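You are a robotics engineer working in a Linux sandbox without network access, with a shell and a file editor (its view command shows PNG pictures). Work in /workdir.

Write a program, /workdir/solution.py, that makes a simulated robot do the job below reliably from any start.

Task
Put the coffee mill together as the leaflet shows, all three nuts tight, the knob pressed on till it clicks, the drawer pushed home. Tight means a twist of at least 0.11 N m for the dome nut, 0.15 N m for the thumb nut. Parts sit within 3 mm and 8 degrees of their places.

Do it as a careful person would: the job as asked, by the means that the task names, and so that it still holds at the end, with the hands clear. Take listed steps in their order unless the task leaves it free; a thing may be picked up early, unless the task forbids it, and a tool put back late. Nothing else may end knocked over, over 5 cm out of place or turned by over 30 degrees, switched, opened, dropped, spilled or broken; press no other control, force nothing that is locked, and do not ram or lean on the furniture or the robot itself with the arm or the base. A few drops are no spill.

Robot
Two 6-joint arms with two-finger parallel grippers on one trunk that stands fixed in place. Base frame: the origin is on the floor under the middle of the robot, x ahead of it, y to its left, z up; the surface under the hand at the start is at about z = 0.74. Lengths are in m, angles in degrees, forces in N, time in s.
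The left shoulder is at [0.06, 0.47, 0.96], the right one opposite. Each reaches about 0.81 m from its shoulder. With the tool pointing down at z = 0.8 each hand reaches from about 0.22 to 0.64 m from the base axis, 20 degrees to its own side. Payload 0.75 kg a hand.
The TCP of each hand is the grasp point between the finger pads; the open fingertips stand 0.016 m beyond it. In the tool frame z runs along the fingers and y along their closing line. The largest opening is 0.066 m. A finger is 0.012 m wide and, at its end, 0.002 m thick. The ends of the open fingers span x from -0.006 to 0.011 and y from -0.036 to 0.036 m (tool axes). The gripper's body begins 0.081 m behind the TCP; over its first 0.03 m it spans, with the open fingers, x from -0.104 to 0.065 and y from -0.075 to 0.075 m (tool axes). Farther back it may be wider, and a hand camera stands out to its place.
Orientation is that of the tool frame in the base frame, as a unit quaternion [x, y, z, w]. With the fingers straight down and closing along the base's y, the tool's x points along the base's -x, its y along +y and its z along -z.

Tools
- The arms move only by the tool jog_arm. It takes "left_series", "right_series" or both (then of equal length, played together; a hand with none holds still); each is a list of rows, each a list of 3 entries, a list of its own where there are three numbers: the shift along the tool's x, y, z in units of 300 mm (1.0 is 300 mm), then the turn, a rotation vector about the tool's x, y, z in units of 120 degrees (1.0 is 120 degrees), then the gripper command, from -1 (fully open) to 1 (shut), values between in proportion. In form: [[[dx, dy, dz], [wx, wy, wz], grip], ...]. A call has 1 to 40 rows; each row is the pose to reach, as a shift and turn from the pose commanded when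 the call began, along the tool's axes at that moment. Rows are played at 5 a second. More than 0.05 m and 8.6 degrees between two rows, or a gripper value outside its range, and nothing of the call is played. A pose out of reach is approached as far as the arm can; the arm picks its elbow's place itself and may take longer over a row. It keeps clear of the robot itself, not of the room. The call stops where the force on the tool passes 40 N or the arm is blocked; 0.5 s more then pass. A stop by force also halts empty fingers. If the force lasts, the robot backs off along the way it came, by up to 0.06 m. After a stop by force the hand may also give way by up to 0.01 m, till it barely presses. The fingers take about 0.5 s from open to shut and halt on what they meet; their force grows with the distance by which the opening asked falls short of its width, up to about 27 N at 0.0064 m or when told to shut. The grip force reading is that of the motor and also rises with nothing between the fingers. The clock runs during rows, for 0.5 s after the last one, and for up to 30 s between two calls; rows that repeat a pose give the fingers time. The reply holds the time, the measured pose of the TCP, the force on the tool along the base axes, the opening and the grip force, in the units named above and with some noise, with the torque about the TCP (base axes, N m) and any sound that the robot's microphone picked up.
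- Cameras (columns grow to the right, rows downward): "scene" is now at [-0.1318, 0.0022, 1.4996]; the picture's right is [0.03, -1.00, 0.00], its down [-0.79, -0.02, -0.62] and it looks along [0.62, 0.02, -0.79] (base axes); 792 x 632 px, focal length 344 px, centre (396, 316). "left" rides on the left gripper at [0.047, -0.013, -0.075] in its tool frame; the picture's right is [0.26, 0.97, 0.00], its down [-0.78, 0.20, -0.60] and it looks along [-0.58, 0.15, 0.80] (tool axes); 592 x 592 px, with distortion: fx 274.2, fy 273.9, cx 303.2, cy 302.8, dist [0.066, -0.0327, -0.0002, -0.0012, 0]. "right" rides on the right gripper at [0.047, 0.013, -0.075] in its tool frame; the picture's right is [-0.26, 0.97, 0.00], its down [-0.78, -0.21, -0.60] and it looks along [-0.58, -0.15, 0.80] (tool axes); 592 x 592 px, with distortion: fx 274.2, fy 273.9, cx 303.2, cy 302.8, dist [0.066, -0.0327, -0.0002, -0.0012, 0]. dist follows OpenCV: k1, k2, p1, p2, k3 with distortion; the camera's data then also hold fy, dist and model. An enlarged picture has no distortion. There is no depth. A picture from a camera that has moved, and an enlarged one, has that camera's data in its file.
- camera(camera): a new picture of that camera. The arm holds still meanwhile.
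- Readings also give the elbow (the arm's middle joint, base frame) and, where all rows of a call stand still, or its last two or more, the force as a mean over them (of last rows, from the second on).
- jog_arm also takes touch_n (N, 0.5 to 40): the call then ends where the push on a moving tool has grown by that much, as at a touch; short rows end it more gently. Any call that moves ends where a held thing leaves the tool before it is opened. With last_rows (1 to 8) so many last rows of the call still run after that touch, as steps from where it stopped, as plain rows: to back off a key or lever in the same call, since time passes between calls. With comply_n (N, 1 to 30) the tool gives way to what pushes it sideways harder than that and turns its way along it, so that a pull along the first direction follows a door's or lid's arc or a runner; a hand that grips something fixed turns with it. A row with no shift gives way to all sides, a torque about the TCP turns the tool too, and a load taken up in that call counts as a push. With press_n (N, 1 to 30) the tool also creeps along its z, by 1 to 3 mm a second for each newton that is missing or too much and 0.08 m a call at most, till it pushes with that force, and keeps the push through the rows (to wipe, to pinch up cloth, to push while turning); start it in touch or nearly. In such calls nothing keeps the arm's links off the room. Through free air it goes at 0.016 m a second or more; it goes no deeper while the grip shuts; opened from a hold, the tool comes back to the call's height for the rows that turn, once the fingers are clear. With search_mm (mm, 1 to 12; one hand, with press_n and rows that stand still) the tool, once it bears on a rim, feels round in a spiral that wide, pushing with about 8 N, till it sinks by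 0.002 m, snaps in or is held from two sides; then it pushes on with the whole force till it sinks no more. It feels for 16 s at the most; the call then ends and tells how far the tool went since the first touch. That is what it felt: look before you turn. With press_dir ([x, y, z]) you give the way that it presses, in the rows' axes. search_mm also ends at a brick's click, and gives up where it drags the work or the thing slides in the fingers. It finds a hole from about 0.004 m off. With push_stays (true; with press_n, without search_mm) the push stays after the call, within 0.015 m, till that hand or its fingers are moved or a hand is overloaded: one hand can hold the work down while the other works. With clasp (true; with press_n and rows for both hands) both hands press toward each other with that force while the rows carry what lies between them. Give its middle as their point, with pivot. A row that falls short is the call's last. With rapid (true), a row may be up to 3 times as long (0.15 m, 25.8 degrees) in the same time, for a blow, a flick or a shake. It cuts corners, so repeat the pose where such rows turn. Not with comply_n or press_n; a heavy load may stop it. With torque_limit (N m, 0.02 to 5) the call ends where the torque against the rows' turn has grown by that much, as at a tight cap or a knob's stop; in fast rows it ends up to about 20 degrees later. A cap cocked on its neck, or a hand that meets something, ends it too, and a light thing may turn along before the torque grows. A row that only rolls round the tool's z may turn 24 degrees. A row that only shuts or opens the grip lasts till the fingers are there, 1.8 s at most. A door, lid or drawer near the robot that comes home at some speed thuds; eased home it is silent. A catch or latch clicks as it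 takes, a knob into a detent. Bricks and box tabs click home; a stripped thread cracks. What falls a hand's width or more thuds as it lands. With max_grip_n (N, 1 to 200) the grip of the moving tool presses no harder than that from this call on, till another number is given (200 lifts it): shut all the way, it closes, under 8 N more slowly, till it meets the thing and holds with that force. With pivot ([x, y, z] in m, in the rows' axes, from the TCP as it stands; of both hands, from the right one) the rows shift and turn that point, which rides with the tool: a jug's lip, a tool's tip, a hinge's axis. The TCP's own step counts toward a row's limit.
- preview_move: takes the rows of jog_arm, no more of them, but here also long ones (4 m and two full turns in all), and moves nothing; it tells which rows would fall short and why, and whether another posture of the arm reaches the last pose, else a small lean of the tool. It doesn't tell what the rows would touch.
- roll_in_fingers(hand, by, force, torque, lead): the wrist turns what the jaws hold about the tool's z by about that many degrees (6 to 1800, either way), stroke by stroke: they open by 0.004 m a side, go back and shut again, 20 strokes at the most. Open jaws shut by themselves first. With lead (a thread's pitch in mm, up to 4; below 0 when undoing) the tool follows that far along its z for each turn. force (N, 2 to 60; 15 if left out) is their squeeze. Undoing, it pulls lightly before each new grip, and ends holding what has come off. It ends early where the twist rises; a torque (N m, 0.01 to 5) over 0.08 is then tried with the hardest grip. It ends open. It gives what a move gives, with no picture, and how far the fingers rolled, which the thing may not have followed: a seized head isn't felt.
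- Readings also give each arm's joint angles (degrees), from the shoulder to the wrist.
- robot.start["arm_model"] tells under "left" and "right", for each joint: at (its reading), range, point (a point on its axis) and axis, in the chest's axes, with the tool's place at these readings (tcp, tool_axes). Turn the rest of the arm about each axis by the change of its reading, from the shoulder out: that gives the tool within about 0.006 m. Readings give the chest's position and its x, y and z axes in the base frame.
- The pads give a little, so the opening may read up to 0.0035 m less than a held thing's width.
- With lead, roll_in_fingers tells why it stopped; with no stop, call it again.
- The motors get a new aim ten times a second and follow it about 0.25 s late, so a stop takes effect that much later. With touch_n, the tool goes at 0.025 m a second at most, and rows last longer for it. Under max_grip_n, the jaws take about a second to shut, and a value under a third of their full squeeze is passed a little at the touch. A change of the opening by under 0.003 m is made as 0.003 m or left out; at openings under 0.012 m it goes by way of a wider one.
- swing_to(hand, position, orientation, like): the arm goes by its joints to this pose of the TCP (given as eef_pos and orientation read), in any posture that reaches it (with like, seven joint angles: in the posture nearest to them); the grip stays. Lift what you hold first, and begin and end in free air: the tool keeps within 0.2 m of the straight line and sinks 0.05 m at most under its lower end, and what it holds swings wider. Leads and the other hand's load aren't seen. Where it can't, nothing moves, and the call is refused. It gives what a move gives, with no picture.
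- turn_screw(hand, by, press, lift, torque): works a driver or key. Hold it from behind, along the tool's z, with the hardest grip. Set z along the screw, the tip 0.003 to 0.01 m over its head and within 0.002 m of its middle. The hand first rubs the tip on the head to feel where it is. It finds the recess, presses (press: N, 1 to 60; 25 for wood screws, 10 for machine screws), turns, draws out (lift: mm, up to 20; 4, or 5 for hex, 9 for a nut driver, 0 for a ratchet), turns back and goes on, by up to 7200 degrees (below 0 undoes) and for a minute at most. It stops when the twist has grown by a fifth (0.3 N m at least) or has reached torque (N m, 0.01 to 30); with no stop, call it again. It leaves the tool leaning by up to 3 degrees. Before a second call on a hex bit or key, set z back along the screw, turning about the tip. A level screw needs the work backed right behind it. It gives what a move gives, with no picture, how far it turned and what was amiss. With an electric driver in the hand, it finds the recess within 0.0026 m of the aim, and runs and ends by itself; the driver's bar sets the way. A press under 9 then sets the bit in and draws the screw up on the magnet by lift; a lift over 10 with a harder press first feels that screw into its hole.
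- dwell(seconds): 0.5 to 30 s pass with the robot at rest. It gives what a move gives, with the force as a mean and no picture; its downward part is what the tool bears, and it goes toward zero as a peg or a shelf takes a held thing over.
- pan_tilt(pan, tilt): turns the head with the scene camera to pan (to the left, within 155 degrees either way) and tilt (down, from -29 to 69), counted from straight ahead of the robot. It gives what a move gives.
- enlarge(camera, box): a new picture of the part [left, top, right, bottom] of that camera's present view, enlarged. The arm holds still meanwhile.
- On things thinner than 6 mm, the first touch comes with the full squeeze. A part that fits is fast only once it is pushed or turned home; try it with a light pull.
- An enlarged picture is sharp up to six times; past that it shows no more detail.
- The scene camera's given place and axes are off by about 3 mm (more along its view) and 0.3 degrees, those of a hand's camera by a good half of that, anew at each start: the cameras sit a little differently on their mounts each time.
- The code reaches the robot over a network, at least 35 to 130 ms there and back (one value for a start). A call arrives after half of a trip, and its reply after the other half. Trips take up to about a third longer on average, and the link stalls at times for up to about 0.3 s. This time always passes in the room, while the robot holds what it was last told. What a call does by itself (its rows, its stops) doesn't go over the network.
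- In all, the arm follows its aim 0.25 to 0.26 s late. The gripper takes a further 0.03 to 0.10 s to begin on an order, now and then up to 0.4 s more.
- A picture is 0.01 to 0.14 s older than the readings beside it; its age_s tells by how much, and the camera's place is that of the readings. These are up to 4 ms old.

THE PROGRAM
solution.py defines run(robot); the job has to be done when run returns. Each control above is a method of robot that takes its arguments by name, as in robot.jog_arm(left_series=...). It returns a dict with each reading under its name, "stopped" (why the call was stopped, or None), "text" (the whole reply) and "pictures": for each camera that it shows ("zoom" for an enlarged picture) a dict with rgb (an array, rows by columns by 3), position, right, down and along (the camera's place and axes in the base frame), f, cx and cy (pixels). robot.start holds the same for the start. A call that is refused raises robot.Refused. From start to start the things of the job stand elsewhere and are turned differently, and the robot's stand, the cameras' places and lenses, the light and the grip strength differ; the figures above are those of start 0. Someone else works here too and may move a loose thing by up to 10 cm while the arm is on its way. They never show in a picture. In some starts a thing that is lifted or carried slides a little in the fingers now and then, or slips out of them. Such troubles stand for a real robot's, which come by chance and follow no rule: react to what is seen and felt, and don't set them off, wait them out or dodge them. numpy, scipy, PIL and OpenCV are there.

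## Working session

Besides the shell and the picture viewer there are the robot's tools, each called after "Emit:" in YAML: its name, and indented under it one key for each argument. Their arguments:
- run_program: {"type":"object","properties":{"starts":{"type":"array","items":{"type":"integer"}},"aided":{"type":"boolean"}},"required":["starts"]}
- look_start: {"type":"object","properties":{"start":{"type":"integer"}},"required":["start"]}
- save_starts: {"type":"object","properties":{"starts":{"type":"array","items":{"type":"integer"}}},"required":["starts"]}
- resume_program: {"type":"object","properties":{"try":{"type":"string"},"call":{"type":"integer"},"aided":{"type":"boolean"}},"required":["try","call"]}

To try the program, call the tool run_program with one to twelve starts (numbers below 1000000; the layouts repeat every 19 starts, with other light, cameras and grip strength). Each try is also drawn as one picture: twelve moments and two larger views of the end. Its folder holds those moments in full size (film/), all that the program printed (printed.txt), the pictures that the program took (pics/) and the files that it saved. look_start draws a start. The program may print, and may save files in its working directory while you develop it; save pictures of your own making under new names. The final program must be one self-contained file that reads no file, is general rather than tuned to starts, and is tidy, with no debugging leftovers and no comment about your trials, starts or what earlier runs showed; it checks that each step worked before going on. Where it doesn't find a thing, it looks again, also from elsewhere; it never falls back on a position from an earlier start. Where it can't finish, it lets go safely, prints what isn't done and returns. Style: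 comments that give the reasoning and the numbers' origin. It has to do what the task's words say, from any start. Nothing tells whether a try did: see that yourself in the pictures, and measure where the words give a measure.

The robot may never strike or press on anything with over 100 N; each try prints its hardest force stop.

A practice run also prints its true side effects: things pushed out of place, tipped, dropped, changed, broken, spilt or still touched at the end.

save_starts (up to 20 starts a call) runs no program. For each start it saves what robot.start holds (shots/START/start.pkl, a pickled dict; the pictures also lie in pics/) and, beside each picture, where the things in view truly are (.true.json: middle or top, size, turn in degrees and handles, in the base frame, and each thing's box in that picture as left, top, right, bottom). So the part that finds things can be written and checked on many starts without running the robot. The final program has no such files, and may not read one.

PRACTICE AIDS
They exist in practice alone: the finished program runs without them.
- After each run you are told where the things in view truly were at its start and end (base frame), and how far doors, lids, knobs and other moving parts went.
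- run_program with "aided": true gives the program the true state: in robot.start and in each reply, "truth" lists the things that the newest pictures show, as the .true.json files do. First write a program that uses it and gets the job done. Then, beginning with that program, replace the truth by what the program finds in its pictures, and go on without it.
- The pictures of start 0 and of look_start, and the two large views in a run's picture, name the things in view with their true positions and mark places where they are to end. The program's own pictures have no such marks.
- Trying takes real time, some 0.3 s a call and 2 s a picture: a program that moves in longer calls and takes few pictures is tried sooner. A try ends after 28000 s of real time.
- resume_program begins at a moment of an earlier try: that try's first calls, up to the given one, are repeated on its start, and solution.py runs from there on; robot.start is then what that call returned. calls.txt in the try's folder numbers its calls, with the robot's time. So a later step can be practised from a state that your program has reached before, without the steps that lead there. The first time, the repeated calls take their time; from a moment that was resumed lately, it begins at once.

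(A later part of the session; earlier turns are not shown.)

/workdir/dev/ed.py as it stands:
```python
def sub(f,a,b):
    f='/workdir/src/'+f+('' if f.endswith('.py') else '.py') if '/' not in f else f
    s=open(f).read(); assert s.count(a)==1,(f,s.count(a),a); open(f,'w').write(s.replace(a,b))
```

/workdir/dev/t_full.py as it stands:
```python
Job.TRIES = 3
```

```bash
cd /workdir; diff -rq src dev/old/src_ctx7; grep -c "put_back\|look_closer\|stroke_effort\|def approach" src/*; wc -l src/*; cat dev/build.sh; ls -la /tmp/e.py
```

```text
Files src/d_parts.py and dev/old/src_ctx7/d_parts.py differ
Files src/e_arm.py and dev/old/src_ctx7/e_arm.py differ
Files src/f_bench.py and dev/old/src_ctx7/f_bench.py differ
Files src/g_survey.py and dev/old/src_ctx7/g_survey.py differ
Files src/h_hands.py and dev/old/src_ctx7/h_hands.py differ
Files src/i_spot.py and dev/old/src_ctx7/i_spot.py differ
Files src/j_mill.py and dev/old/src_ctx7/j_mill.py differ
Files src/k_nuts.py and dev/old/src_ctx7/k_nuts.py differ
Files src/l_run.py and dev/old/src_ctx7/l_run.py differ
src/a_geom.py:0
src/b_shape.py:0
src/c_vision.py:0
src/d_parts.py:0
src/e_arm.py:0
src/f_bench.py:0
src/g_survey.py:1
src/h_hands.py:1
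src/i_spot.py:2
src/j_mill.py:1
src/k_nuts.py:1
src/l_run.py:3
   117 src/a_geom.py
   121 src/b_shape.py
   237 src/c_vision.py
   158 src/d_parts.py
   269 src/e_arm.py
   294 src/f_bench.py
   205 src/g_survey.py
   273 src/h_hands.py
   170 src/i_spot.py
   366 src/j_mill.py
   196 src/k_nuts.py
    94 src/l_run.py
  2500 total
#!/bin/bash
# usage: build.sh [dev tail files...]
cd /workdir; cat src/*.py dev/hooks.py "$@" > solution.py; python -m py_compile solution.py && python -c "
import time;t=time.time();exec(open('/workdir/solution.py').read());print('import',round(time.time()-t,2))"
-rw-r--r-- 1 agent agent 23732 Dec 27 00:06 /tmp/e.py
```

```bash
cd /workdir; bash dev/build.sh dev/t_full.py; cat src/a_geom.py src/b_shape.py src/d_parts.py
```

```text
from collections import namedtuple
from copy import copy
from functools import partial
from itertools import combinations, product

import cv2
import numpy as np
from scipy.optimize import least_squares
from scipy.spatial import ConvexHull, KDTree
from scipy.spatial.transform import Rotation

MM = 0.001
DEG = np.pi / 180
UP = np.array([0.0, 0.0, 1.0])
TABLE = 0.74  # the height of the work surface, as the task gives it


class Trouble(Exception):
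    """A step went wrong in a way that another look and another try may mend."""


# ---------------------------------------------------------------- geometry

def rot(vector):
    """Rotation matrix of a rotation vector."""
    return cv2.Rodrigues(np.asarray(vector, float))[0]


def rotvec(matrix):
    return Rotation.from_matrix(matrix[:3, :3]).as_rotvec()


def about(axis, angles):
    """Rotation matrices about the axis with that number, for any array of angles."""
    i, j = (axis + 1) % 3, (axis + 2) % 3
    out = np.zeros(np.shape(angles) + (3, 3))
    out[..., axis, axis] = 1
    out[..., i, i] = out[..., j, j] = np.cos(angles)
    out[..., j, i] = np.sin(angles)
    out[..., i, j] = -out[..., j, i]
    return out


def pose(rotation=None, position=(0, 0, 0)):
    out = np.eye(4)
    if rotation is not None:
        out[:3, :3] = rotation[:3, :3]
    out[:3, 3] = position
    return out


def shift(x=0.0, y=0.0, z=0.0):
    return pose(None, (x, y, z))


def spin(x=0.0, y=0.0, z=0.0):
    return pose(rot((x, y, z)))


def standing(x, y, z, yaw=0.0):
    return pose(rot((0, 0, yaw)), (x, y, z))


def inv(p):
    return pose(p[:3, :3].T, -p[:3, :3].T @ p[:3, 3])


def carry(p, points):
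    return np.asarray(points) @ p[:3, :3].T + p[:3, 3]


def nudged(p, six, pivot=None):
    """The pose shifted, and turned about the pivot or its own origin, along the outer axes."""
    turn = rot(six[3:6])
    pivot = p[:3, 3] if pivot is None else pivot
    return pose(turn @ p[:3, :3], turn @ (p[:3, 3] - pivot) + pivot + six[:3])


def offset(a, b):
    """The six numbers that nudge pose a into pose b."""
    return np.r_[b[:3, 3] - a[:3, 3], rotvec(b[:3, :3] @ a[:3, :3].T)]


def between(a, b, count):
    """Evenly spaced poses after a, up to b."""
    step = offset(a, b) / count
    return [nudged(a, step * (k + 1)) for k in range(count)]


def twins(p, period):
    """The poses that come to the same for a thing with that period about its z; 0 is for a round one."""
    return [p @ spin(z=angle) for angle in np.arange(0, 2 * np.pi - 1e-6, period or 15 * DEG)]


def norm(v):
    return float(np.linalg.norm(v))


def unit(v):
    return np.asarray(v, float) / max(norm(v), 1e-12)


def wrap(angle, period=2 * np.pi):
    return (angle + period / 2) % period - period / 2


def yaw_of(p):
    return float(np.arctan2(p[1, 0] - p[0, 1], p[0, 0] + p[1, 1]))


def lean_of(p):
    """Angle between a pose's z axis and the outer one."""
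    return np.arccos(np.clip(p[..., 2, 2], -1, 1))


def upright(p):
    return lean_of(p) < 30 * DEG


# ---------------------------------------------------------------- shapes

class Shape:
    """Model of a thing: the edges that a camera sees, and convex solids that tell what it hides
    and what it would bump into. The builders take millimetres; everything is kept in metres.
    step is the spacing of the edge points; rough is how far knurls stray from the edges."""

    def __init__(self, step=0.5, rough=0.0):
        self.step, self.rough = step, rough * MM
        self.points, self.tangents = np.zeros((0, 3)), np.zeros((0, 3))
        self.frusta, self.solids, self.lumps = [], [], []
        self.corners, self.skin = np.zeros((0, 3)), np.zeros((0, 3))

    def _add(self, points, tangents):
        self.points = np.vstack([self.points, points * MM])
        self.tangents = np.vstack([self.tangents, tangents])
        return self

    def line(self, a, b):
        a, b = np.array(a, float), np.array(b, float)
        n = max(2, int(norm(b - a) / self.step))
        t = (np.arange(n)[:, None] + 0.5) / n
        return self._add(a + t * (b - a), np.tile(unit(b - a), (n, 1)))

    def loop(self, *corners):
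        for a, b in zip(corners, corners[1:] + corners[:1]):
            self.line(a, b)
        return self

    def rectangle(self, x0, x1, y0, y1, z):
        return self.loop((x0, y0, z), (x1, y0, z), (x1, y1, z), (x0, y1, z))

    def circle(self, radius, z, at=(0, 0)):
        a = np.linspace(0, 2 * np.pi, max(16, int(2 * np.pi * radius / self.step)), endpoint=False)
        ring = np.c_[at[0] + radius * np.cos(a), at[1] + radius * np.sin(a), np.full_like(a, z)]
        return self._add(ring, np.c_[-np.sin(a), np.cos(a), 0 * a])

    def solid(self, corners):
        corners = np.array(corners, float) * MM
        hull = ConvexHull(corners)
        self.solids.append(np.unique(hull.equations.round(6), axis=0))
        self.lumps.append(corners)
        self.corners = np.vstack([self.corners, corners])
        self.low, self.high = self.corners.min(0), self.corners.max(0)
        self.middle = (self.low + self.high) / 2
        self.radius = np.linalg.norm(self.corners - self.middle, axis=1).max()
        # Points 6 mm apart on all edges are dense enough not to miss the 8 mm shaft.
        edges = {pair for face in hull.simplices for pair in combinations(sorted(face), 2)}
        skin = np.vstack([self.skin, *(np.linspace(corners[a], corners[b], int(norm(corners[a] - corners[b]) / 0.006) + 2)
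                                       for a, b in edges)])
        self.skin = skin[np.unique((skin / 0.003).round(), axis=0, return_index=True)[1]]
        return self

    def block(self, x0, x1, y0, y1, z0, z1):
        return self.solid(list(product((x0, x1), (y0, y1), (z0, z1))))

    def box(self, x0, x1, y0, y1, z0, z1):
        self.rectangle(x0, x1, y0, y1, z0).rectangle(x0, x1, y0, y1, z1)
        for x, y in product((x0, x1), (y0, y1)):
            self.line((x, y, z0), (x, y, z1))
        return self.block(x0, x1, y0, y1, z0, z1)

    def drum(self, r0, z0, r1, z1, at=(0, 0), rims=(True, True), wall=None):
        """A cylinder or a cut cone about a line along z; hollow if it has a wall."""
        for radius, z, drawn in ((r0, z0, rims[0]), (r1, z1, rims[1])):
            if drawn:
                self.circle(radius, z, at)
        self.frusta.append(np.array([r0, z0, r1, z1, *at]) * MM)
        angles = np.linspace(0, 2 * np.pi, 17)
        for sector in zip(angles, angles[1:]) if wall else [angles[1:]]:
            self.solid([(at[0] + (r - inset) * np.cos(a), at[1] + (r - inset) * np.sin(a), z)
                        for r, z in ((r0, z0), (r1, z1)) for a in sector for inset in {0, wall or 0}])
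        return self

    def outline(self, eye):
        """Points and tangents of the edges, with the flanks of round parts as seen from eye."""
        points, tangents = [self.points], [self.tangents]
        for r0, z0, r1, z1, x, y in self.frusta:
            dx, dy = eye[0] - x, eye[1] - y
            cosine = (r0 + (r1 - r0) * (eye[2] - z0) / (z1 - z0)) / max(np.hypot(dx, dy), 1e-9)
            if abs(cosine) < 1:
                n = max(2, int((z1 - z0) / (self.step * MM)))
                t = (np.arange(n)[:, None] + 0.5) / n
                for a in np.arctan2(dy, dx) + np.array([-1, 1]) * np.arccos(cosine):
                    low = np.array([x + r0 * np.cos(a), y + r0 * np.sin(a), z0])
                    high = np.array([x + r1 * np.cos(a), y + r1 * np.sin(a), z1])
                    points.append(low + t * (high - low))
                    tangents.append(np.tile(unit(high - low), (n, 1)))
        return np.vstack(points), np.vstack(tangents)

    def hides(self, eye, points, margin=-0.15 * MM):
        """Which points lie behind one of the solids, grown by margin, as seen from eye."""
        rays = points - eye
        nearest = np.clip(rays @ (self.middle - eye) / (rays ** 2).sum(1), 0, 1)[:, None] * rays + eye
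        unsure = np.flatnonzero(np.linalg.norm(nearest - self.middle, axis=1) < self.radius + abs(margin))
        hidden = np.zeros(len(points), bool)
        for planes in self.solids if len(unsure) else []:
            rate = rays[unsure] @ planes[:, :3].T
            t = (margin - planes[:, :3] @ eye - planes[:, 3]) / np.where(np.abs(rate) < 1e-12, 1e-12, rate)
            enter, leave = np.where(rate < 0, t, 0).max(1), np.where(rate > -1e-12, t, 1).min(1)
            hidden[unsure] |= enter < np.minimum(leave, 1)
        return hidden

    def distance(self, points, enough):
        """How far the nearest of the points is from the solids, up to enough; below 0 inside."""
        points = points[((points > self.low - max(enough, 0)) & (points < self.high + max(enough, 0))).all(1)]
        if not len(points):
            return enough
        return min(enough, *((points @ planes[:, :3].T + planes[:, 3]).max(1).min() for planes in self.solids))


def gap_between(pieces, others, enough):
    """The least distance between two lists of (shape, pose), up to enough."""
    least = enough
    for (a, at), (b, bt) in product(pieces, others):
        if norm(carry(at, a.middle) - carry(bt, b.middle)) < a.radius + b.radius + least:
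            least = b.distance(carry(inv(bt) @ at, a.skin), least)
            least = a.distance(carry(inv(at) @ bt, b.skin), least)
    return least


# ---------------------------------------------------------------- the parts and the hand
# All sizes were measured by fitting these models to close pictures. Each part's origin is the
# middle of its underside as it sits in the mill.

def with_opening(s):
    return s.line((-29, -62, 11), (-29, -62, 45.3)).line((-29, -62, 45.3), (29, -62, 45.3)).line((29, -62, 45.3), (29, -62, 11))


def case_shape():
    """x runs along the studs; the drawer's opening faces -y."""
    s = Shape(1.5).rectangle(-86, 86, -66, 66, 80).rectangle(-86, 86, -66, 66, 72.5)
    s.rectangle(-23.6, 23.6, -23.6, 23.6, 80).rectangle(-16, 16, -16, 16, 72).circle(10.3, 72.3)
    s.rectangle(-87.6, 87.6, -67.4, 67.4, 6.5).block(-87.6, 87.6, -67.4, 67.4, 0, 6.5)
    with_opening(s).block(-82, 82, -62, 62, 6.5, 72)
    for side in (-1, 1):
        s.block(23.6 * side, 86 * side, -66, 66, 72.5, 80).block(-25, 25, 23.6 * side, 66 * side, 72.5, 80)
        s.drum(3, 80, 3, 92, (70 * side, 0), (True, False)).circle(2.1, 93, (70 * side, 0))
        s.line((82 * side, -62, 8), (82 * side, -62, 72)).line((82 * side, 62, 8), (82 * side, 62, 72))
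    return s


def cone_shape():
    s = Shape(0.7).drum(4, 0, 4, 12, rims=(True, False)).drum(13.9, 14.8, 6.85, 32.2).drum(3.95, 32.2, 3.95, 92.6)
    return s.block(-2.7, 2.7, -2.7, 2.7, 92.6, 102.7).drum(2.5, 103, 2.5, 111, rims=(False, False)).circle(1.6, 112)


def square_shape():
    """The square on the cone burr's shaft. Only the crank cares how it is turned."""
    s = Shape(0.3)
    for a, b in product((-1, 1), repeat=2):
        s.line((2.8 * a, 0, 103), (2.8 * a, 2.4 * b, 103)).line((0, 2.8 * a, 103), (2.4 * b, 2.8 * a, 103))
        s.line((2.65 * a, 2.65 * b, 93.5), (2.65 * a, 2.65 * b, 102))
        s.line((2.8 * a, 0, 92.6), (2.8 * a, 2.4 * b, 92.6)).line((0, 2.8 * a, 92.6), (2.4 * b, 2.8 * a, 92.6))
    return s.block(-2.7, 2.7, -2.7, 2.7, 92.6, 102.7).solid([(x, y, z) for x, y in product((-1.8, 1.8), repeat=2) for z in (103, 112)])


def hopper_shape():
    """x runs along the ears, y along the bridge that carries the middle ring."""
    s = Shape(1.0).drum(25, 0, 25, 14, rims=(True, False)).drum(25, 14, 41, 38, rims=(False, True), wall=3.5)
    s.circle(37.5, 38).drum(11, 29, 11, 38, rims=(False, True)).circle(7.7, 38)
    for a, b in product((-1, 1), repeat=2):
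        s.line((3.2 * a, 11 * b, 38), (3.2 * a, 36 * b, 38))
        s.line((24 * a, 10.5 * b, 3), (81 * a, 10.5 * b, 3)).line((24 * a, 10.5 * b, 0), (81 * a, 10.5 * b, 0))
        s.line((81 * a, 0, 3), (81 * a, 10.5 * b, 3))
    s.circle(4, 3, (70, 0)).circle(4, 3, (-70, 0))
    return s.block(-81, 81, -10.5, 10.5, 0, 3).block(-3.2, 3.2, -36, 36, 33, 38)


def crank_shape():
    """x runs from the hub to the pin."""
    s = Shape(0.7).box(-8.8, 8.8, -8.8, 8.8, 0, 10).rectangle(-3.5, 3.5, -3.5, 3.5, 10)
    s.box(8.8, 65, -5.3, 5.3, 0, 8).drum(8.7, 0, 8.7, 10, (72, 0))
    return s.drum(3.3, 10, 3.3, 23.5, (72, 0), (True, False)).circle(2.4, 25, (72, 0))


def drawer_shape():
    """The origin is under the back of the front panel; the box runs along +y."""
    s = Shape(1.0).rectangle(-28.3, 28.3, 0, 86.5, 0).rectangle(-28.3, 28.3, 0, 86.5, 33).rectangle(-24.3, 24.3, 0, 82.5, 33)
    s.block(-28.3, 28.3, 0, 86.5, 0, 4).block(-28.3, 28.3, 82.5, 86.5, 0, 33)
    for side in (-1, 1):
        s.block(24.3 * side, 28.3 * side, 0, 86.5, 0, 33)
        s.line((28.3 * side, 0, 0), (28.3 * side, 0, 33)).line((28.3 * side, 86.5, 0), (28.3 * side, 86.5, 33))
    return s.box(-33, 33, -7.4, 0, 0, 40).block(-9, 9, -25, -7.4, 11, 29)


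def knob_shape():
    s = Shape().drum(11, 0, 11, 14.4).drum(11, 14.4, 13.5, 18.8, rims=(False, True))
    return s.drum(13.5, 18.8, 14, 29, rims=(False, True)).drum(14, 29, 9, 34, rims=(False, True))


def finger_shape():
    """The finger on the tool's +y side, with y counted from its pad."""
    s = Shape(1.0).line((7.3, 0, 15.6), (-0.9, -0.1, 15.3)).line((-0.9, -0.1, 15.3), (-24.8, 6.5, -50.5))
    s.line((8.2, 3.2, 15.5), (16.4, 19.7, -24))
    s.solid([*product((-6, 11), (0, 3), (16,)), *product((-16, 17), (1, 20), (-24,)),
             *product((-27, 25), (6, 27), (-58,))])
    return s.block(-27, 25, 2, 30, -81, -58)


SQUARE = square_shape()
OPENING = with_opening(Shape(1.5))
FINGER = finger_shape()
# The gripper's body as the task gives it, the hand camera before it and the wrist behind it.
HAND = Shape().block(-104, 65, -75, 75, -111, -81).block(32, 66, -28, 28, -81, -61).block(-104, 50, -50, 50, -230, -111)
FOREARM = Shape().block(-35, 35, -35, 35, -30, 310)  # from the elbow along z
PAD = np.array([2, 0, 11]) * MM  # the middle of the fingers' last centimetre
TIPS = np.array([2, 0, 16]) * MM

ALL_ROUND = range(0, 360, 15)
TILTS = (-30, -15, 0, 10, 20, 30, 40, 48)  # beyond 48 degrees the gripper's body meets the table
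Grip = namedtuple("Grip", "tool width")


def grips(site, width, turns=ALL_ROUND, tilts=TILTS, pad=PAD):
    """Tool poses in a part's frame that put the pads on both sides of site (mm). The closing line is
    level: along y, turned about z. The fingers point down, tilted about that line. With the usual
    tilts the site is raised, so that the fingertips stay as high as they are when upright."""
    found = []
    for turn, tilt in product(turns, tilts):
        tool = spin(z=turn * DEG) @ spin(y=np.pi - tilt * DEG) @ shift(*-pad)
        dip = -carry(tool, FINGER.corners)[:, 2].min() - 5 * MM if tilts is TILTS else 0
        found.append(Grip(shift(*np.array(site) * MM + dip * UP) @ tool, width * MM))
    return found


class Kind:
    """A sort of thing. period is the turn about z after which it is the same again, 0 if it is round.
    mark = (colour, radius, point) names a patch of colour by which it is first spotted. leans are the
    turns about y, from upright, in which it can rest on the table. holds are its grips when it stands
    upright, lying_holds those when it does not."""

    def __init__(self, name, shape, period, mark, holds=(), leans=(0,), lying_holds=()):
        self.name, self.shape, self.period = name, shape, period * DEG
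        self.colour, self.patch, self.mark = mark[0], mark[1] * MM, np.array(mark[2]) * MM
        self.grips, self.lying_grips = holds, lying_holds
        rests = [spin(y=lean * DEG) for lean in leans]
        self.rests = [shift(z=-carry(rest, shape.corners)[:, 2].min()) @ rest for rest in rests]

    def grips_at(self, p):
        return self.grips if upright(p) else self.lying_grips or self.grips


def all_sides(height, width):
    """Grips for a part that lies on its side or on its head, with the closing line along its y."""
    return grips((0, 0, height), width, (0, 180), range(-180, 180, 10))


# The case is held between the wall of its recess and the long edge of its top.
CASE = Kind("case", case_shape(), 360, ("brown", 45, (0, 0, 80)),
            [grip for y in (-44.8, 44.8) for grip in grips((0, y, 79), 42.4, (0, 180))])
CONE = Kind("cone burr", cone_shape(), 0, ("dull", 10, (0, 0, 20)),
            grips((0, 0, 50), 7.9, tilts=range(-60, 91, 10)), (0, 96.5), all_sides(50, 7.9))
RING = Kind("ring burr", Shape(0.7).box(-23, 23, -23, 23, 0, 8).drum(20, 8, 20, 22).circle(16.4, 22), 90,
            ("grey", 20, (0, 0, 14)), grips((0, 0, 16), 40), (0, 102, 180), all_sides(4, 46))
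HOPPER = Kind("hopper", hopper_shape(), 180, ("brown", 30, (0, 0, 25)),
              grips((0, 0, 34), 22, (60, 75, 90, 105, 120, 240, 255, 270, 285, 300)))
# A nut is turned about the tool's z, so it has to be held on that axis.
ON_AXIS = PAD * [0, 1, 1]
THUMB_NUT = Kind("thumb nut", Shape().drum(7.2, 0, 7.2, 8, rims=(True, False)).drum(10.45, 8, 10.45, 22).circle(4.1, 22), 0,
                 ("brass", 8, (0, 0, 17)), grips((0, 0, 16), 20.9, pad=ON_AXIS), (0, 90, 180), all_sides(14, 20.9))
BUSH = Kind("bush", Shape().drum(6.9, 0, 6.9, 9, rims=(True, False)).drum(11, 9, 11, 18).circle(5.05, 18), 0,
            ("brass", 8, (0, 0, 15)), grips((0, 0, 15), 22), (0, 90, 180), all_sides(13, 22))
SPRING = Kind("spring", Shape().drum(7.4, 0.8, 7.4, 14.2).circle(4.5, 14.2), 0,
              ("grey", 6, (0, 0, 9)), grips((0, 0, 9), 14.8), (0, 90), all_sides(8, 14.8))
COLLAR = Kind("collar", Shape(rough=0.5).drum(15.55, 0, 15.55, 9).circle(5, 9), 0, ("black", 12, (0, 0, 6)), grips((0, 0, 7), 31.4))
CRANK = Kind("crank", crank_shape(), 360, ("black", 25, (36, 0, 5)), grips((0, 0, 7), 17.6, (0, 180)))
DOME_NUT = Kind("dome nut", Shape().drum(12, 0, 12, 9.5).drum(12, 9.5, 11, 13, rims=(False, True)).block(-4, 4, -4, 4, 13, 15),
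                0, ("grey", 9, (0, 0, 13)), grips((0, 0, 7.5), 24, pad=ON_AXIS), (0, 90, 180), all_sides(6, 24))
KNOB = Kind("knob", knob_shape(), 0, ("red", 12, (0, 0, 19)), grips((0, 0, 25), 27.8), (0, 82, 180), all_sides(24, 27.8))
DRAWER = Kind("drawer", drawer_shape(), 360, ("brown", 16, (0, -4, 33)),
              grips((0, 24, 25), 56.6, (90, 270)) + grips((0, -3.7, 36), 7.4, (0, 180)))
# What only stands in the way: the block that the parts came on, with its pegs, and the leaflet on its stand.
BLOCK = Kind("parts block", Shape(1.5).box(-70, 70, -24, 24, 0, 15).block(-58, 58, -4, 4, 15, 24), 180, ("grey", 35, (0, 0, 15)))
LEAFLET = Kind("leaflet", Shape(4).loop((-210, -97, 1), (210, -97, 1), (210, 44, 263), (-210, 44, 263))
               .solid([(x, *yz) for x in (-210, 210) for yz in ((-97, 0), (44, 263), (96, 0))]), 360, ("grey", 110, (0, -25, 130)))
TOPS = {BLOCK: 0.016, CASE: 0.08}  # the heights of the flat tops on which a small part may stand instead of the table
```

```bash
cd /workdir; cat src/e_arm.py
```

```text
# ---------------------------------------------------------------- arms

class Linkage:
    """Kinematics of one arm: waist, shoulder, elbow and a ball wrist (roll, pitch, roll)."""

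    JOINTS = [0, 1, 3, 4, 5, 6]  # the third of the seven readings is a dummy

    def __init__(self, model, chest):
        at = np.array(model["at"]) * DEG
        points = np.array(model["point"]) + chest
        self.shoulder = points[1]
        self.upper = norm(points[3] - points[1])
        self.fore = norm(points[5] - points[3])
        self.hand = norm(np.array(model["tcp"]) + chest - points[5])
        # The upper arm is cranked forward by this angle.
        self.crank = np.arctan2(norm((points[3] - points[1])[:2]), (points[3] - points[1])[2]) - at[1]
        # The left arm counts its turning joints the other way round.
        way = np.sign(model["axis"][0][2])
        self.signs = np.array([way, 1, 1, way, 1, way])
        self.limits = np.array(model["range"])[self.JOINTS].T * DEG

    def frames(self, q):
        """Poses of the forearm, from the elbow along z, and of the tool."""
        q = q * self.signs
        waist = rot((0, 0, q[0]))
        elbow = self.shoulder + waist @ rot((0, q[1] + self.crank, 0))[:, 2] * self.upper
        fore = waist @ rot((0, q[1] + q[2], 0))
        tool = fore @ rot((0, 0, q[3])) @ rot((0, q[4], 0)) @ rot((0, 0, q[5]))
        return pose(fore, elbow), pose(tool, elbow + fore[:, 2] * self.fore + tool[:, 2] * self.hand)

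    def forward(self, q):
        return self.frames(q)[1]

    def inverse(self, tools):
        """Joint angles for any array of tool poses, elbow up and forearm least rolled; NaN out of reach."""
        x, y, z = np.moveaxis(tools[..., :3, 3] - tools[..., :3, 2] * self.hand - self.shoulder, -1, 0)
        span = np.sqrt(x * x + y * y + z * z)
        span = np.where((span > 0.1) & (span < self.upper + self.fore), span, np.nan)
        lift = np.arccos((self.upper ** 2 + span ** 2 - self.fore ** 2) / (2 * self.upper * span))
        elbow = np.arccos((span ** 2 - self.upper ** 2 - self.fore ** 2) / (2 * self.upper * self.fore)) + self.crank
        waist, shoulder = np.arctan2(y, x), np.arctan2(np.hypot(x, y), z) - lift - self.crank
        rest = about(1, -shoulder - elbow) @ about(2, -waist) @ tools[..., :3, :3]
        roll = wrap(np.arctan2(rest[..., 1, 2], rest[..., 0, 2]), np.pi)
        rest = about(2, -roll) @ rest
        pitch, turn = np.arctan2(rest[..., 0, 2], rest[..., 2, 2]), np.arctan2(rest[..., 1, 0], rest[..., 1, 1])
        return np.stack([waist, shoulder, elbow, roll, pitch, turn], -1) * self.signs

    def margin(self, q):
        """How far the posture is from the joints' ends, a stretched elbow and a straight wrist. Near a
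        straight wrist the robot may choose the posture with the forearm turned over."""
        ends = np.minimum(q - self.limits[0], self.limits[1] - q).min(-1) - DEG
        return np.min([ends, q[..., 2] - self.crank - 6 * DEG, q[..., 4] - 12 * DEG, 85 * DEG - abs(q[..., 3])], 0)


class Arm:
    """One arm. pose and posture are the true ones, as far as the calibration knows them."""

    ROW_SHIFT, ROW_TURN = 0.045, 8 * DEG  # just under the robot's limits for one row
    OPEN = 0.066
    SHOULDER = np.array([0, -1, 0, 0, 0, 0])  # the change of posture that raises the whole arm
    # How far the command has to lead each joint before it follows, backward and forward
    # (measured by stepping each joint). The shoulder also sags under the arm's weight.
    STICKING = np.array([[-0.12, -2.0, -0.6, -0.15, -0.3, -0.15], [0.12, -0.35, 0.05, 0.1, 0.1, 0.15]]) * DEG
    FIRM = 8  # N; in a free descent the joints' friction alone reads as 4 to 7 N
    WOUND_UP = 0.022  # the waist and the wrist are soft: this far ahead, the command pushes with about 11 N
    parent = None

    def __init__(self, robot, side):
        start = robot.start
        self.robot, self.side = robot, side
        self.links = Linkage(start["arm_model"][side], np.array(start["chest position"]))
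        self.zero = np.zeros(6)  # true joint angles less the read ones
        self.heard = ""  # the sounds that the replies have told of
        self.note(start)
        self.command, self.opening = self.read.copy(), self.OPEN
        self.lens = Picture(start["pictures"][side])
        self.given_mount = inv(self.read) @ self.lens.given
        self.mount = self.fit_mount(self.lens)

    def fit_mount(self, picture):
        """The camera's true place on the hand, from the fingers' edges. It is given about 2 mm off."""
        spread = np.array([2 * MM] * 3 + [0.17 * DEG] * 3)
        sights = [Sight(picture, FINGER, lambda x, at=at: inv(nudged(self.given_mount, x)) @ at, solid=False)
                  for _, at in self.pieces(np.eye(4), self.gap)[:2]]
        return nudged(self.given_mount, refine(sights, search(sights, np.zeros(6), np.diag(spread)), spread)[0])

    def note(self, reply):
        side = self.side
        self.joints = np.array(reply[side + "_joint angles"])[Linkage.JOINTS] * DEG
        self.gap, self.force = reply[side + "_finger_gap"], np.array(reply[side + "_wrist_force"])
        self.torque = np.array(reply[side + "_torque"])
        self.heard += "".join(line for line in reply["text"].splitlines() if "heard" in line)
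        self.settle(pose(Rotation.from_quat(reply[side + "_orientation"]).as_matrix(), reply[side + "_eef_pos"]))

    def settle(self, read):
        self.read = read
        self.pose = self.local = self.corrected(read, self.joints, self.zero)
        # The pose is given more finely than the joint angles.
        exact, rough = self.links.inverse(self.pose), self.joints + self.zero
        self.posture = exact if np.abs(exact - rough).max() < DEG else rough

    def corrected(self, read, joints, zero):
        return self.links.forward(joints + zero) @ inv(self.links.forward(joints)) @ read

    @staticmethod
    def pieces(tool, gap):
        """The fingers and the hand, as (shape, pose)."""
        return [(FINGER, tool @ np.diag([1, side, 1, 1]) @ shift(y=gap / 2)) for side in (1, -1)] + [(HAND, tool)]

    def body(self, q, gap):
        """The same with the forearm, in a posture."""
        forearm, tool = self.links.frames(q)
        return self.pieces(tool, gap) + [(FOREARM, forearm)]

    def strain(self, tools):
        """How awkward each tool pose is; infinite out of reach. The arm errs most along the line from
        its shoulder, the more the farther it is stretched, so the jaws had best close across that line."""
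        q = self.links.inverse(tools) - self.zero
        bend, margin = q[..., 2] - self.links.crank, self.links.margin(q)
        strain = (np.maximum(50 * DEG - bend, 0) / (25 * DEG)) ** 2 + (q[..., 3] / (50 * DEG)) ** 2 \
            + (np.maximum(35 * DEG - q[..., 4], 0) / (20 * DEG)) ** 2 + (q[..., 5] / (110 * DEG)) ** 2
        return np.where(margin > DEG, strain + (np.maximum(10 * DEG - margin, 0) / (4 * DEG)) ** 2, np.inf)

    def reach(self, tool):
        q = self.links.inverse(tool)
        if not self.links.margin(q - self.zero) > 0:
            raise Trouble(f"the {self.side} hand cannot reach there")
        return q

    # -------- moves

    def jog(self, commands, openings, **options):
        """Play commanded poses, each with its opening of the jaws. Tells whether all were played."""
        moves = [inv(self.command) @ command for command in commands]
        rows = [[(m[:3, 3] / 0.3).round(7).tolist(), (rotvec(m) / (120 * DEG)).round(7).tolist(),
                 float(np.clip(1 - 2 * opening / self.OPEN, -1, 1))] for m, opening in zip(moves, openings)]
        reply = self.robot.jog_arm(**{self.side + "_series": rows}, **options)
        self.note(reply)
        self.command, self.opening = commands[-1], openings[-1]
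        self.twist, self.stopped = -self.torque @ self.pose[:3, 2], reply["stopped"] or ""
        if self.stopped or "out of reach" in reply["text"]:
            self.hold()
            return False
        return True

    def play(self, commands, **options):
        """The same for any number of poses, with rows added where a step is too long."""
        poses = []
        for goal in commands:
            last = poses[-1] if poses else self.command
            step = offset(last, goal)
            poses += between(last, goal, int(max(norm(step[:3]) / self.ROW_SHIFT, norm(step[3:]) / self.ROW_TURN)) + 1)
        return all(self.jog(poses[first:first + 40], [self.opening] * 40, **options) for first in range(0, len(poses), 40))

    def press(self, way, force, **options):
        """Push along way with a force for a moment, then ease off."""
        self.jog([self.command] * 6, [self.opening] * 6, press_n=force, press_dir=(way @ self.command[:3, :3]).tolist(), **options)
        self.hold()

    def aim(self, command):
        """A short step to a commanded pose. It scatters by 0.1 mm where a jogged row scatters by 0.4 mm."""
        self.command = command
        try:
            reply = self.robot.swing_to(
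                hand=self.side, position=command[:3, 3].tolist(), like=np.insert(self.links.inverse(command) / DEG, 2, 0).tolist(),
                orientation=Rotation.from_matrix(command[:3, :3]).as_quat().tolist())
        except self.robot.Refused as refusal:
            raise Trouble(f"the {self.side} arm refuses a step ({refusal})") from None
        self.note(reply)
        return not reply["stopped"]

    def at_ease(self, q):
        """The command under which the arm stays in a posture and presses on nothing."""
        return self.links.forward(q - self.zero + self.STICKING.mean(0))

    def hold(self):
        """Rest where the arm is. This also makes the command known again after a stop."""
        self.aim(self.at_ease(self.posture))

    def follow(self, postures, speed=0.2):
        """Pass through the postures, setting off and arriving gently: the soft joints would swing."""
        postures = np.array([self.posture, *postures])
        poses = [self.links.forward(q) for q in postures]
        steps = [offset(a, b) for a, b in zip(poses, poses[1:])]
        # A turn of one radian takes as long as 0.28 m of way.
        length = np.r_[0, np.cumsum([max(norm(s[:3]), 0.28 * norm(s[3:]), 1e-6) for s in steps])]
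        rows = int(length[-1] / speed * 5) + 4
        pace = np.minimum(np.minimum(np.arange(rows) + 0.5, rows - np.arange(rows) - 0.5), 3.5)
        marks = np.r_[0, np.cumsum(pace)] / pace.sum() * length[-1]
        path = np.array([np.interp(marks, length, joint) for joint in postures.T]).T
        change = np.diff(path, axis=0)
        share = np.minimum(np.abs(change) / np.abs(change).max(1, keepdims=True).clip(1e-9) * 5, 1)
        lead = np.where(change > 0, self.STICKING[1], self.STICKING[0]) * share
        if not self.play([self.links.forward(q) for q in path[1:] + lead - self.zero]):
            raise Trouble(f"the {self.side} arm was stopped on its way")

    def line(self, goal, speed=0.1):
        """Go straight to a tool pose, or as far toward it as the arm reaches."""
        postures = self.links.inverse(np.array(between(self.pose, goal, 12)))
        self.follow(postures[np.cumprod(self.links.margin(postures - self.zero) > 0) > 0], speed)

    def rise(self, height):
        self.line(shift(z=height) @ self.pose)

    def set_opening(self, opening):
        self.opening = min(opening, self.OPEN)
        self.play([self.command])

    def push(self, way):
        """How far the command is ahead of the tool along way: friction, and what the tool presses on."""
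        return (self.command[:3, 3] - self.read[:3, 3]) @ way

    def miss(self, goal, point):
        """What is missing for a point of the tool to be where it is at the goal."""
        return carry(goal, point) - carry(self.pose, point)

    def step(self, move, turn, point, swing):
        """A short step of a point of the tool. A joint that turns back first sticks. The shoulder sticks
        for up to 2 degrees, so it waits instead, and the wrist makes up for it by a slight tilt. With swing,
        the elbow waits as well. The waist sticks for 0.1 degrees either way, which is added."""
        here, changes = self.links.forward(self.posture), self.posture + 1e-4 * np.eye(6)
        rates = np.array([offset(here @ shift(*point), self.links.forward(q) @ shift(*point)) for q in changes]).T / 1e-4
        # 0.1 mm off the place counts as much as 0.5 degrees of tilt.
        weights = np.repeat([1 / (0.1 * MM), 1 / (0.5 * DEG)], 3)
        rates, wanted = rates * weights[:, None], np.r_[move, turn] * weights
        change = np.linalg.solve(rates, wanted)
        if swing or change[1] < 0 and move[2] < -0.5 * MM:
            change = np.linalg.lstsq(rates * [1, 0, not swing, 1, 1, 1], wanted, rcond=None)[0]
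        command, way = self.links.inverse(self.command), np.sign(change[0])
        slack = max(0.08 * DEG - way * (command - self.links.inverse(self.read))[0], 0)
        change[0] += way * slack * min(abs(change[0]) / (0.03 * DEG), 1)
        return self.aim(self.links.forward(command + change))

    def creep(self, goal, point=PAD, way=-UP, fine=18 * MM, pace=2 * MM, gain=0.5, exact=np.inf, swing=False):
        """Bring a point of the tool to its place at the goal along way, and tell how far short it stopped.

        The arm is only exact while it keeps going one way in even steps, so the last, fine part of the
        way goes at that pace. Each step mends a share (gain) of the sideways miss. On the last 3 mm the
        steps shorten while that miss is more than exact. On a level way the shoulder and the elbow stick
        for 6 mm and more; swing does without them, for a way across the line from the shoulder."""
        lefts, lead = [], self.links.inverse(self.command) - self.links.inverse(self.read)
        if way[2] < -0.5 and lead[1] < -1.1 * DEG:
            # The shoulder would stick till its command has come round.
            self.aim(self.links.forward(self.links.inverse(self.command) + self.SHOULDER * (lead[1] + 0.7 * DEG)))
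        for _ in range(80):
            miss = self.miss(goal, point)
            left = miss @ way
            across, turn = miss - left * way, offset(self.pose, goal)[3:]
            print('   creep', (miss / MM).round(1), (offset(self.pose, goal)[3:] / DEG).round(1), 'lead', (self.command[:3, 3] - self.read[:3, 3]) / MM, 'f', self.force)  # dev
            waiting = left < 3 * MM and norm(across) > exact and left > -MM
            if left < 0.4 * pace and not waiting:
                break
            lefts.append((left, self.push(way)))
            # Something is in the way when the command runs ahead while the tool stands still.
            stalled = any(old - left < 1.2 * MM and lefts[-1][1] - push > 2.5 * MM for old, push in lefts[-7:])
            if stalled and (self.push(way) > self.WOUND_UP if swing else self.force @ -way > self.FIRM):
                break
            if left > fine + 6 * MM and not swing:
                move = way * min(left - fine, 18 * MM) + 0.9 * across
                pivot = self.command[:3, 3] + self.pose[:3, :3] @ point
                moved = self.play(between(self.command, nudged(self.command, np.r_[move, 0.8 * turn], pivot), 2))
            else:
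                moved = self.step(way * (0.6 * MM if waiting else pace) + gain * across, 0.8 * gain * turn, point, swing)
            if not moved:
                self.hold()
                break
        return self.miss(goal, point) @ way
```

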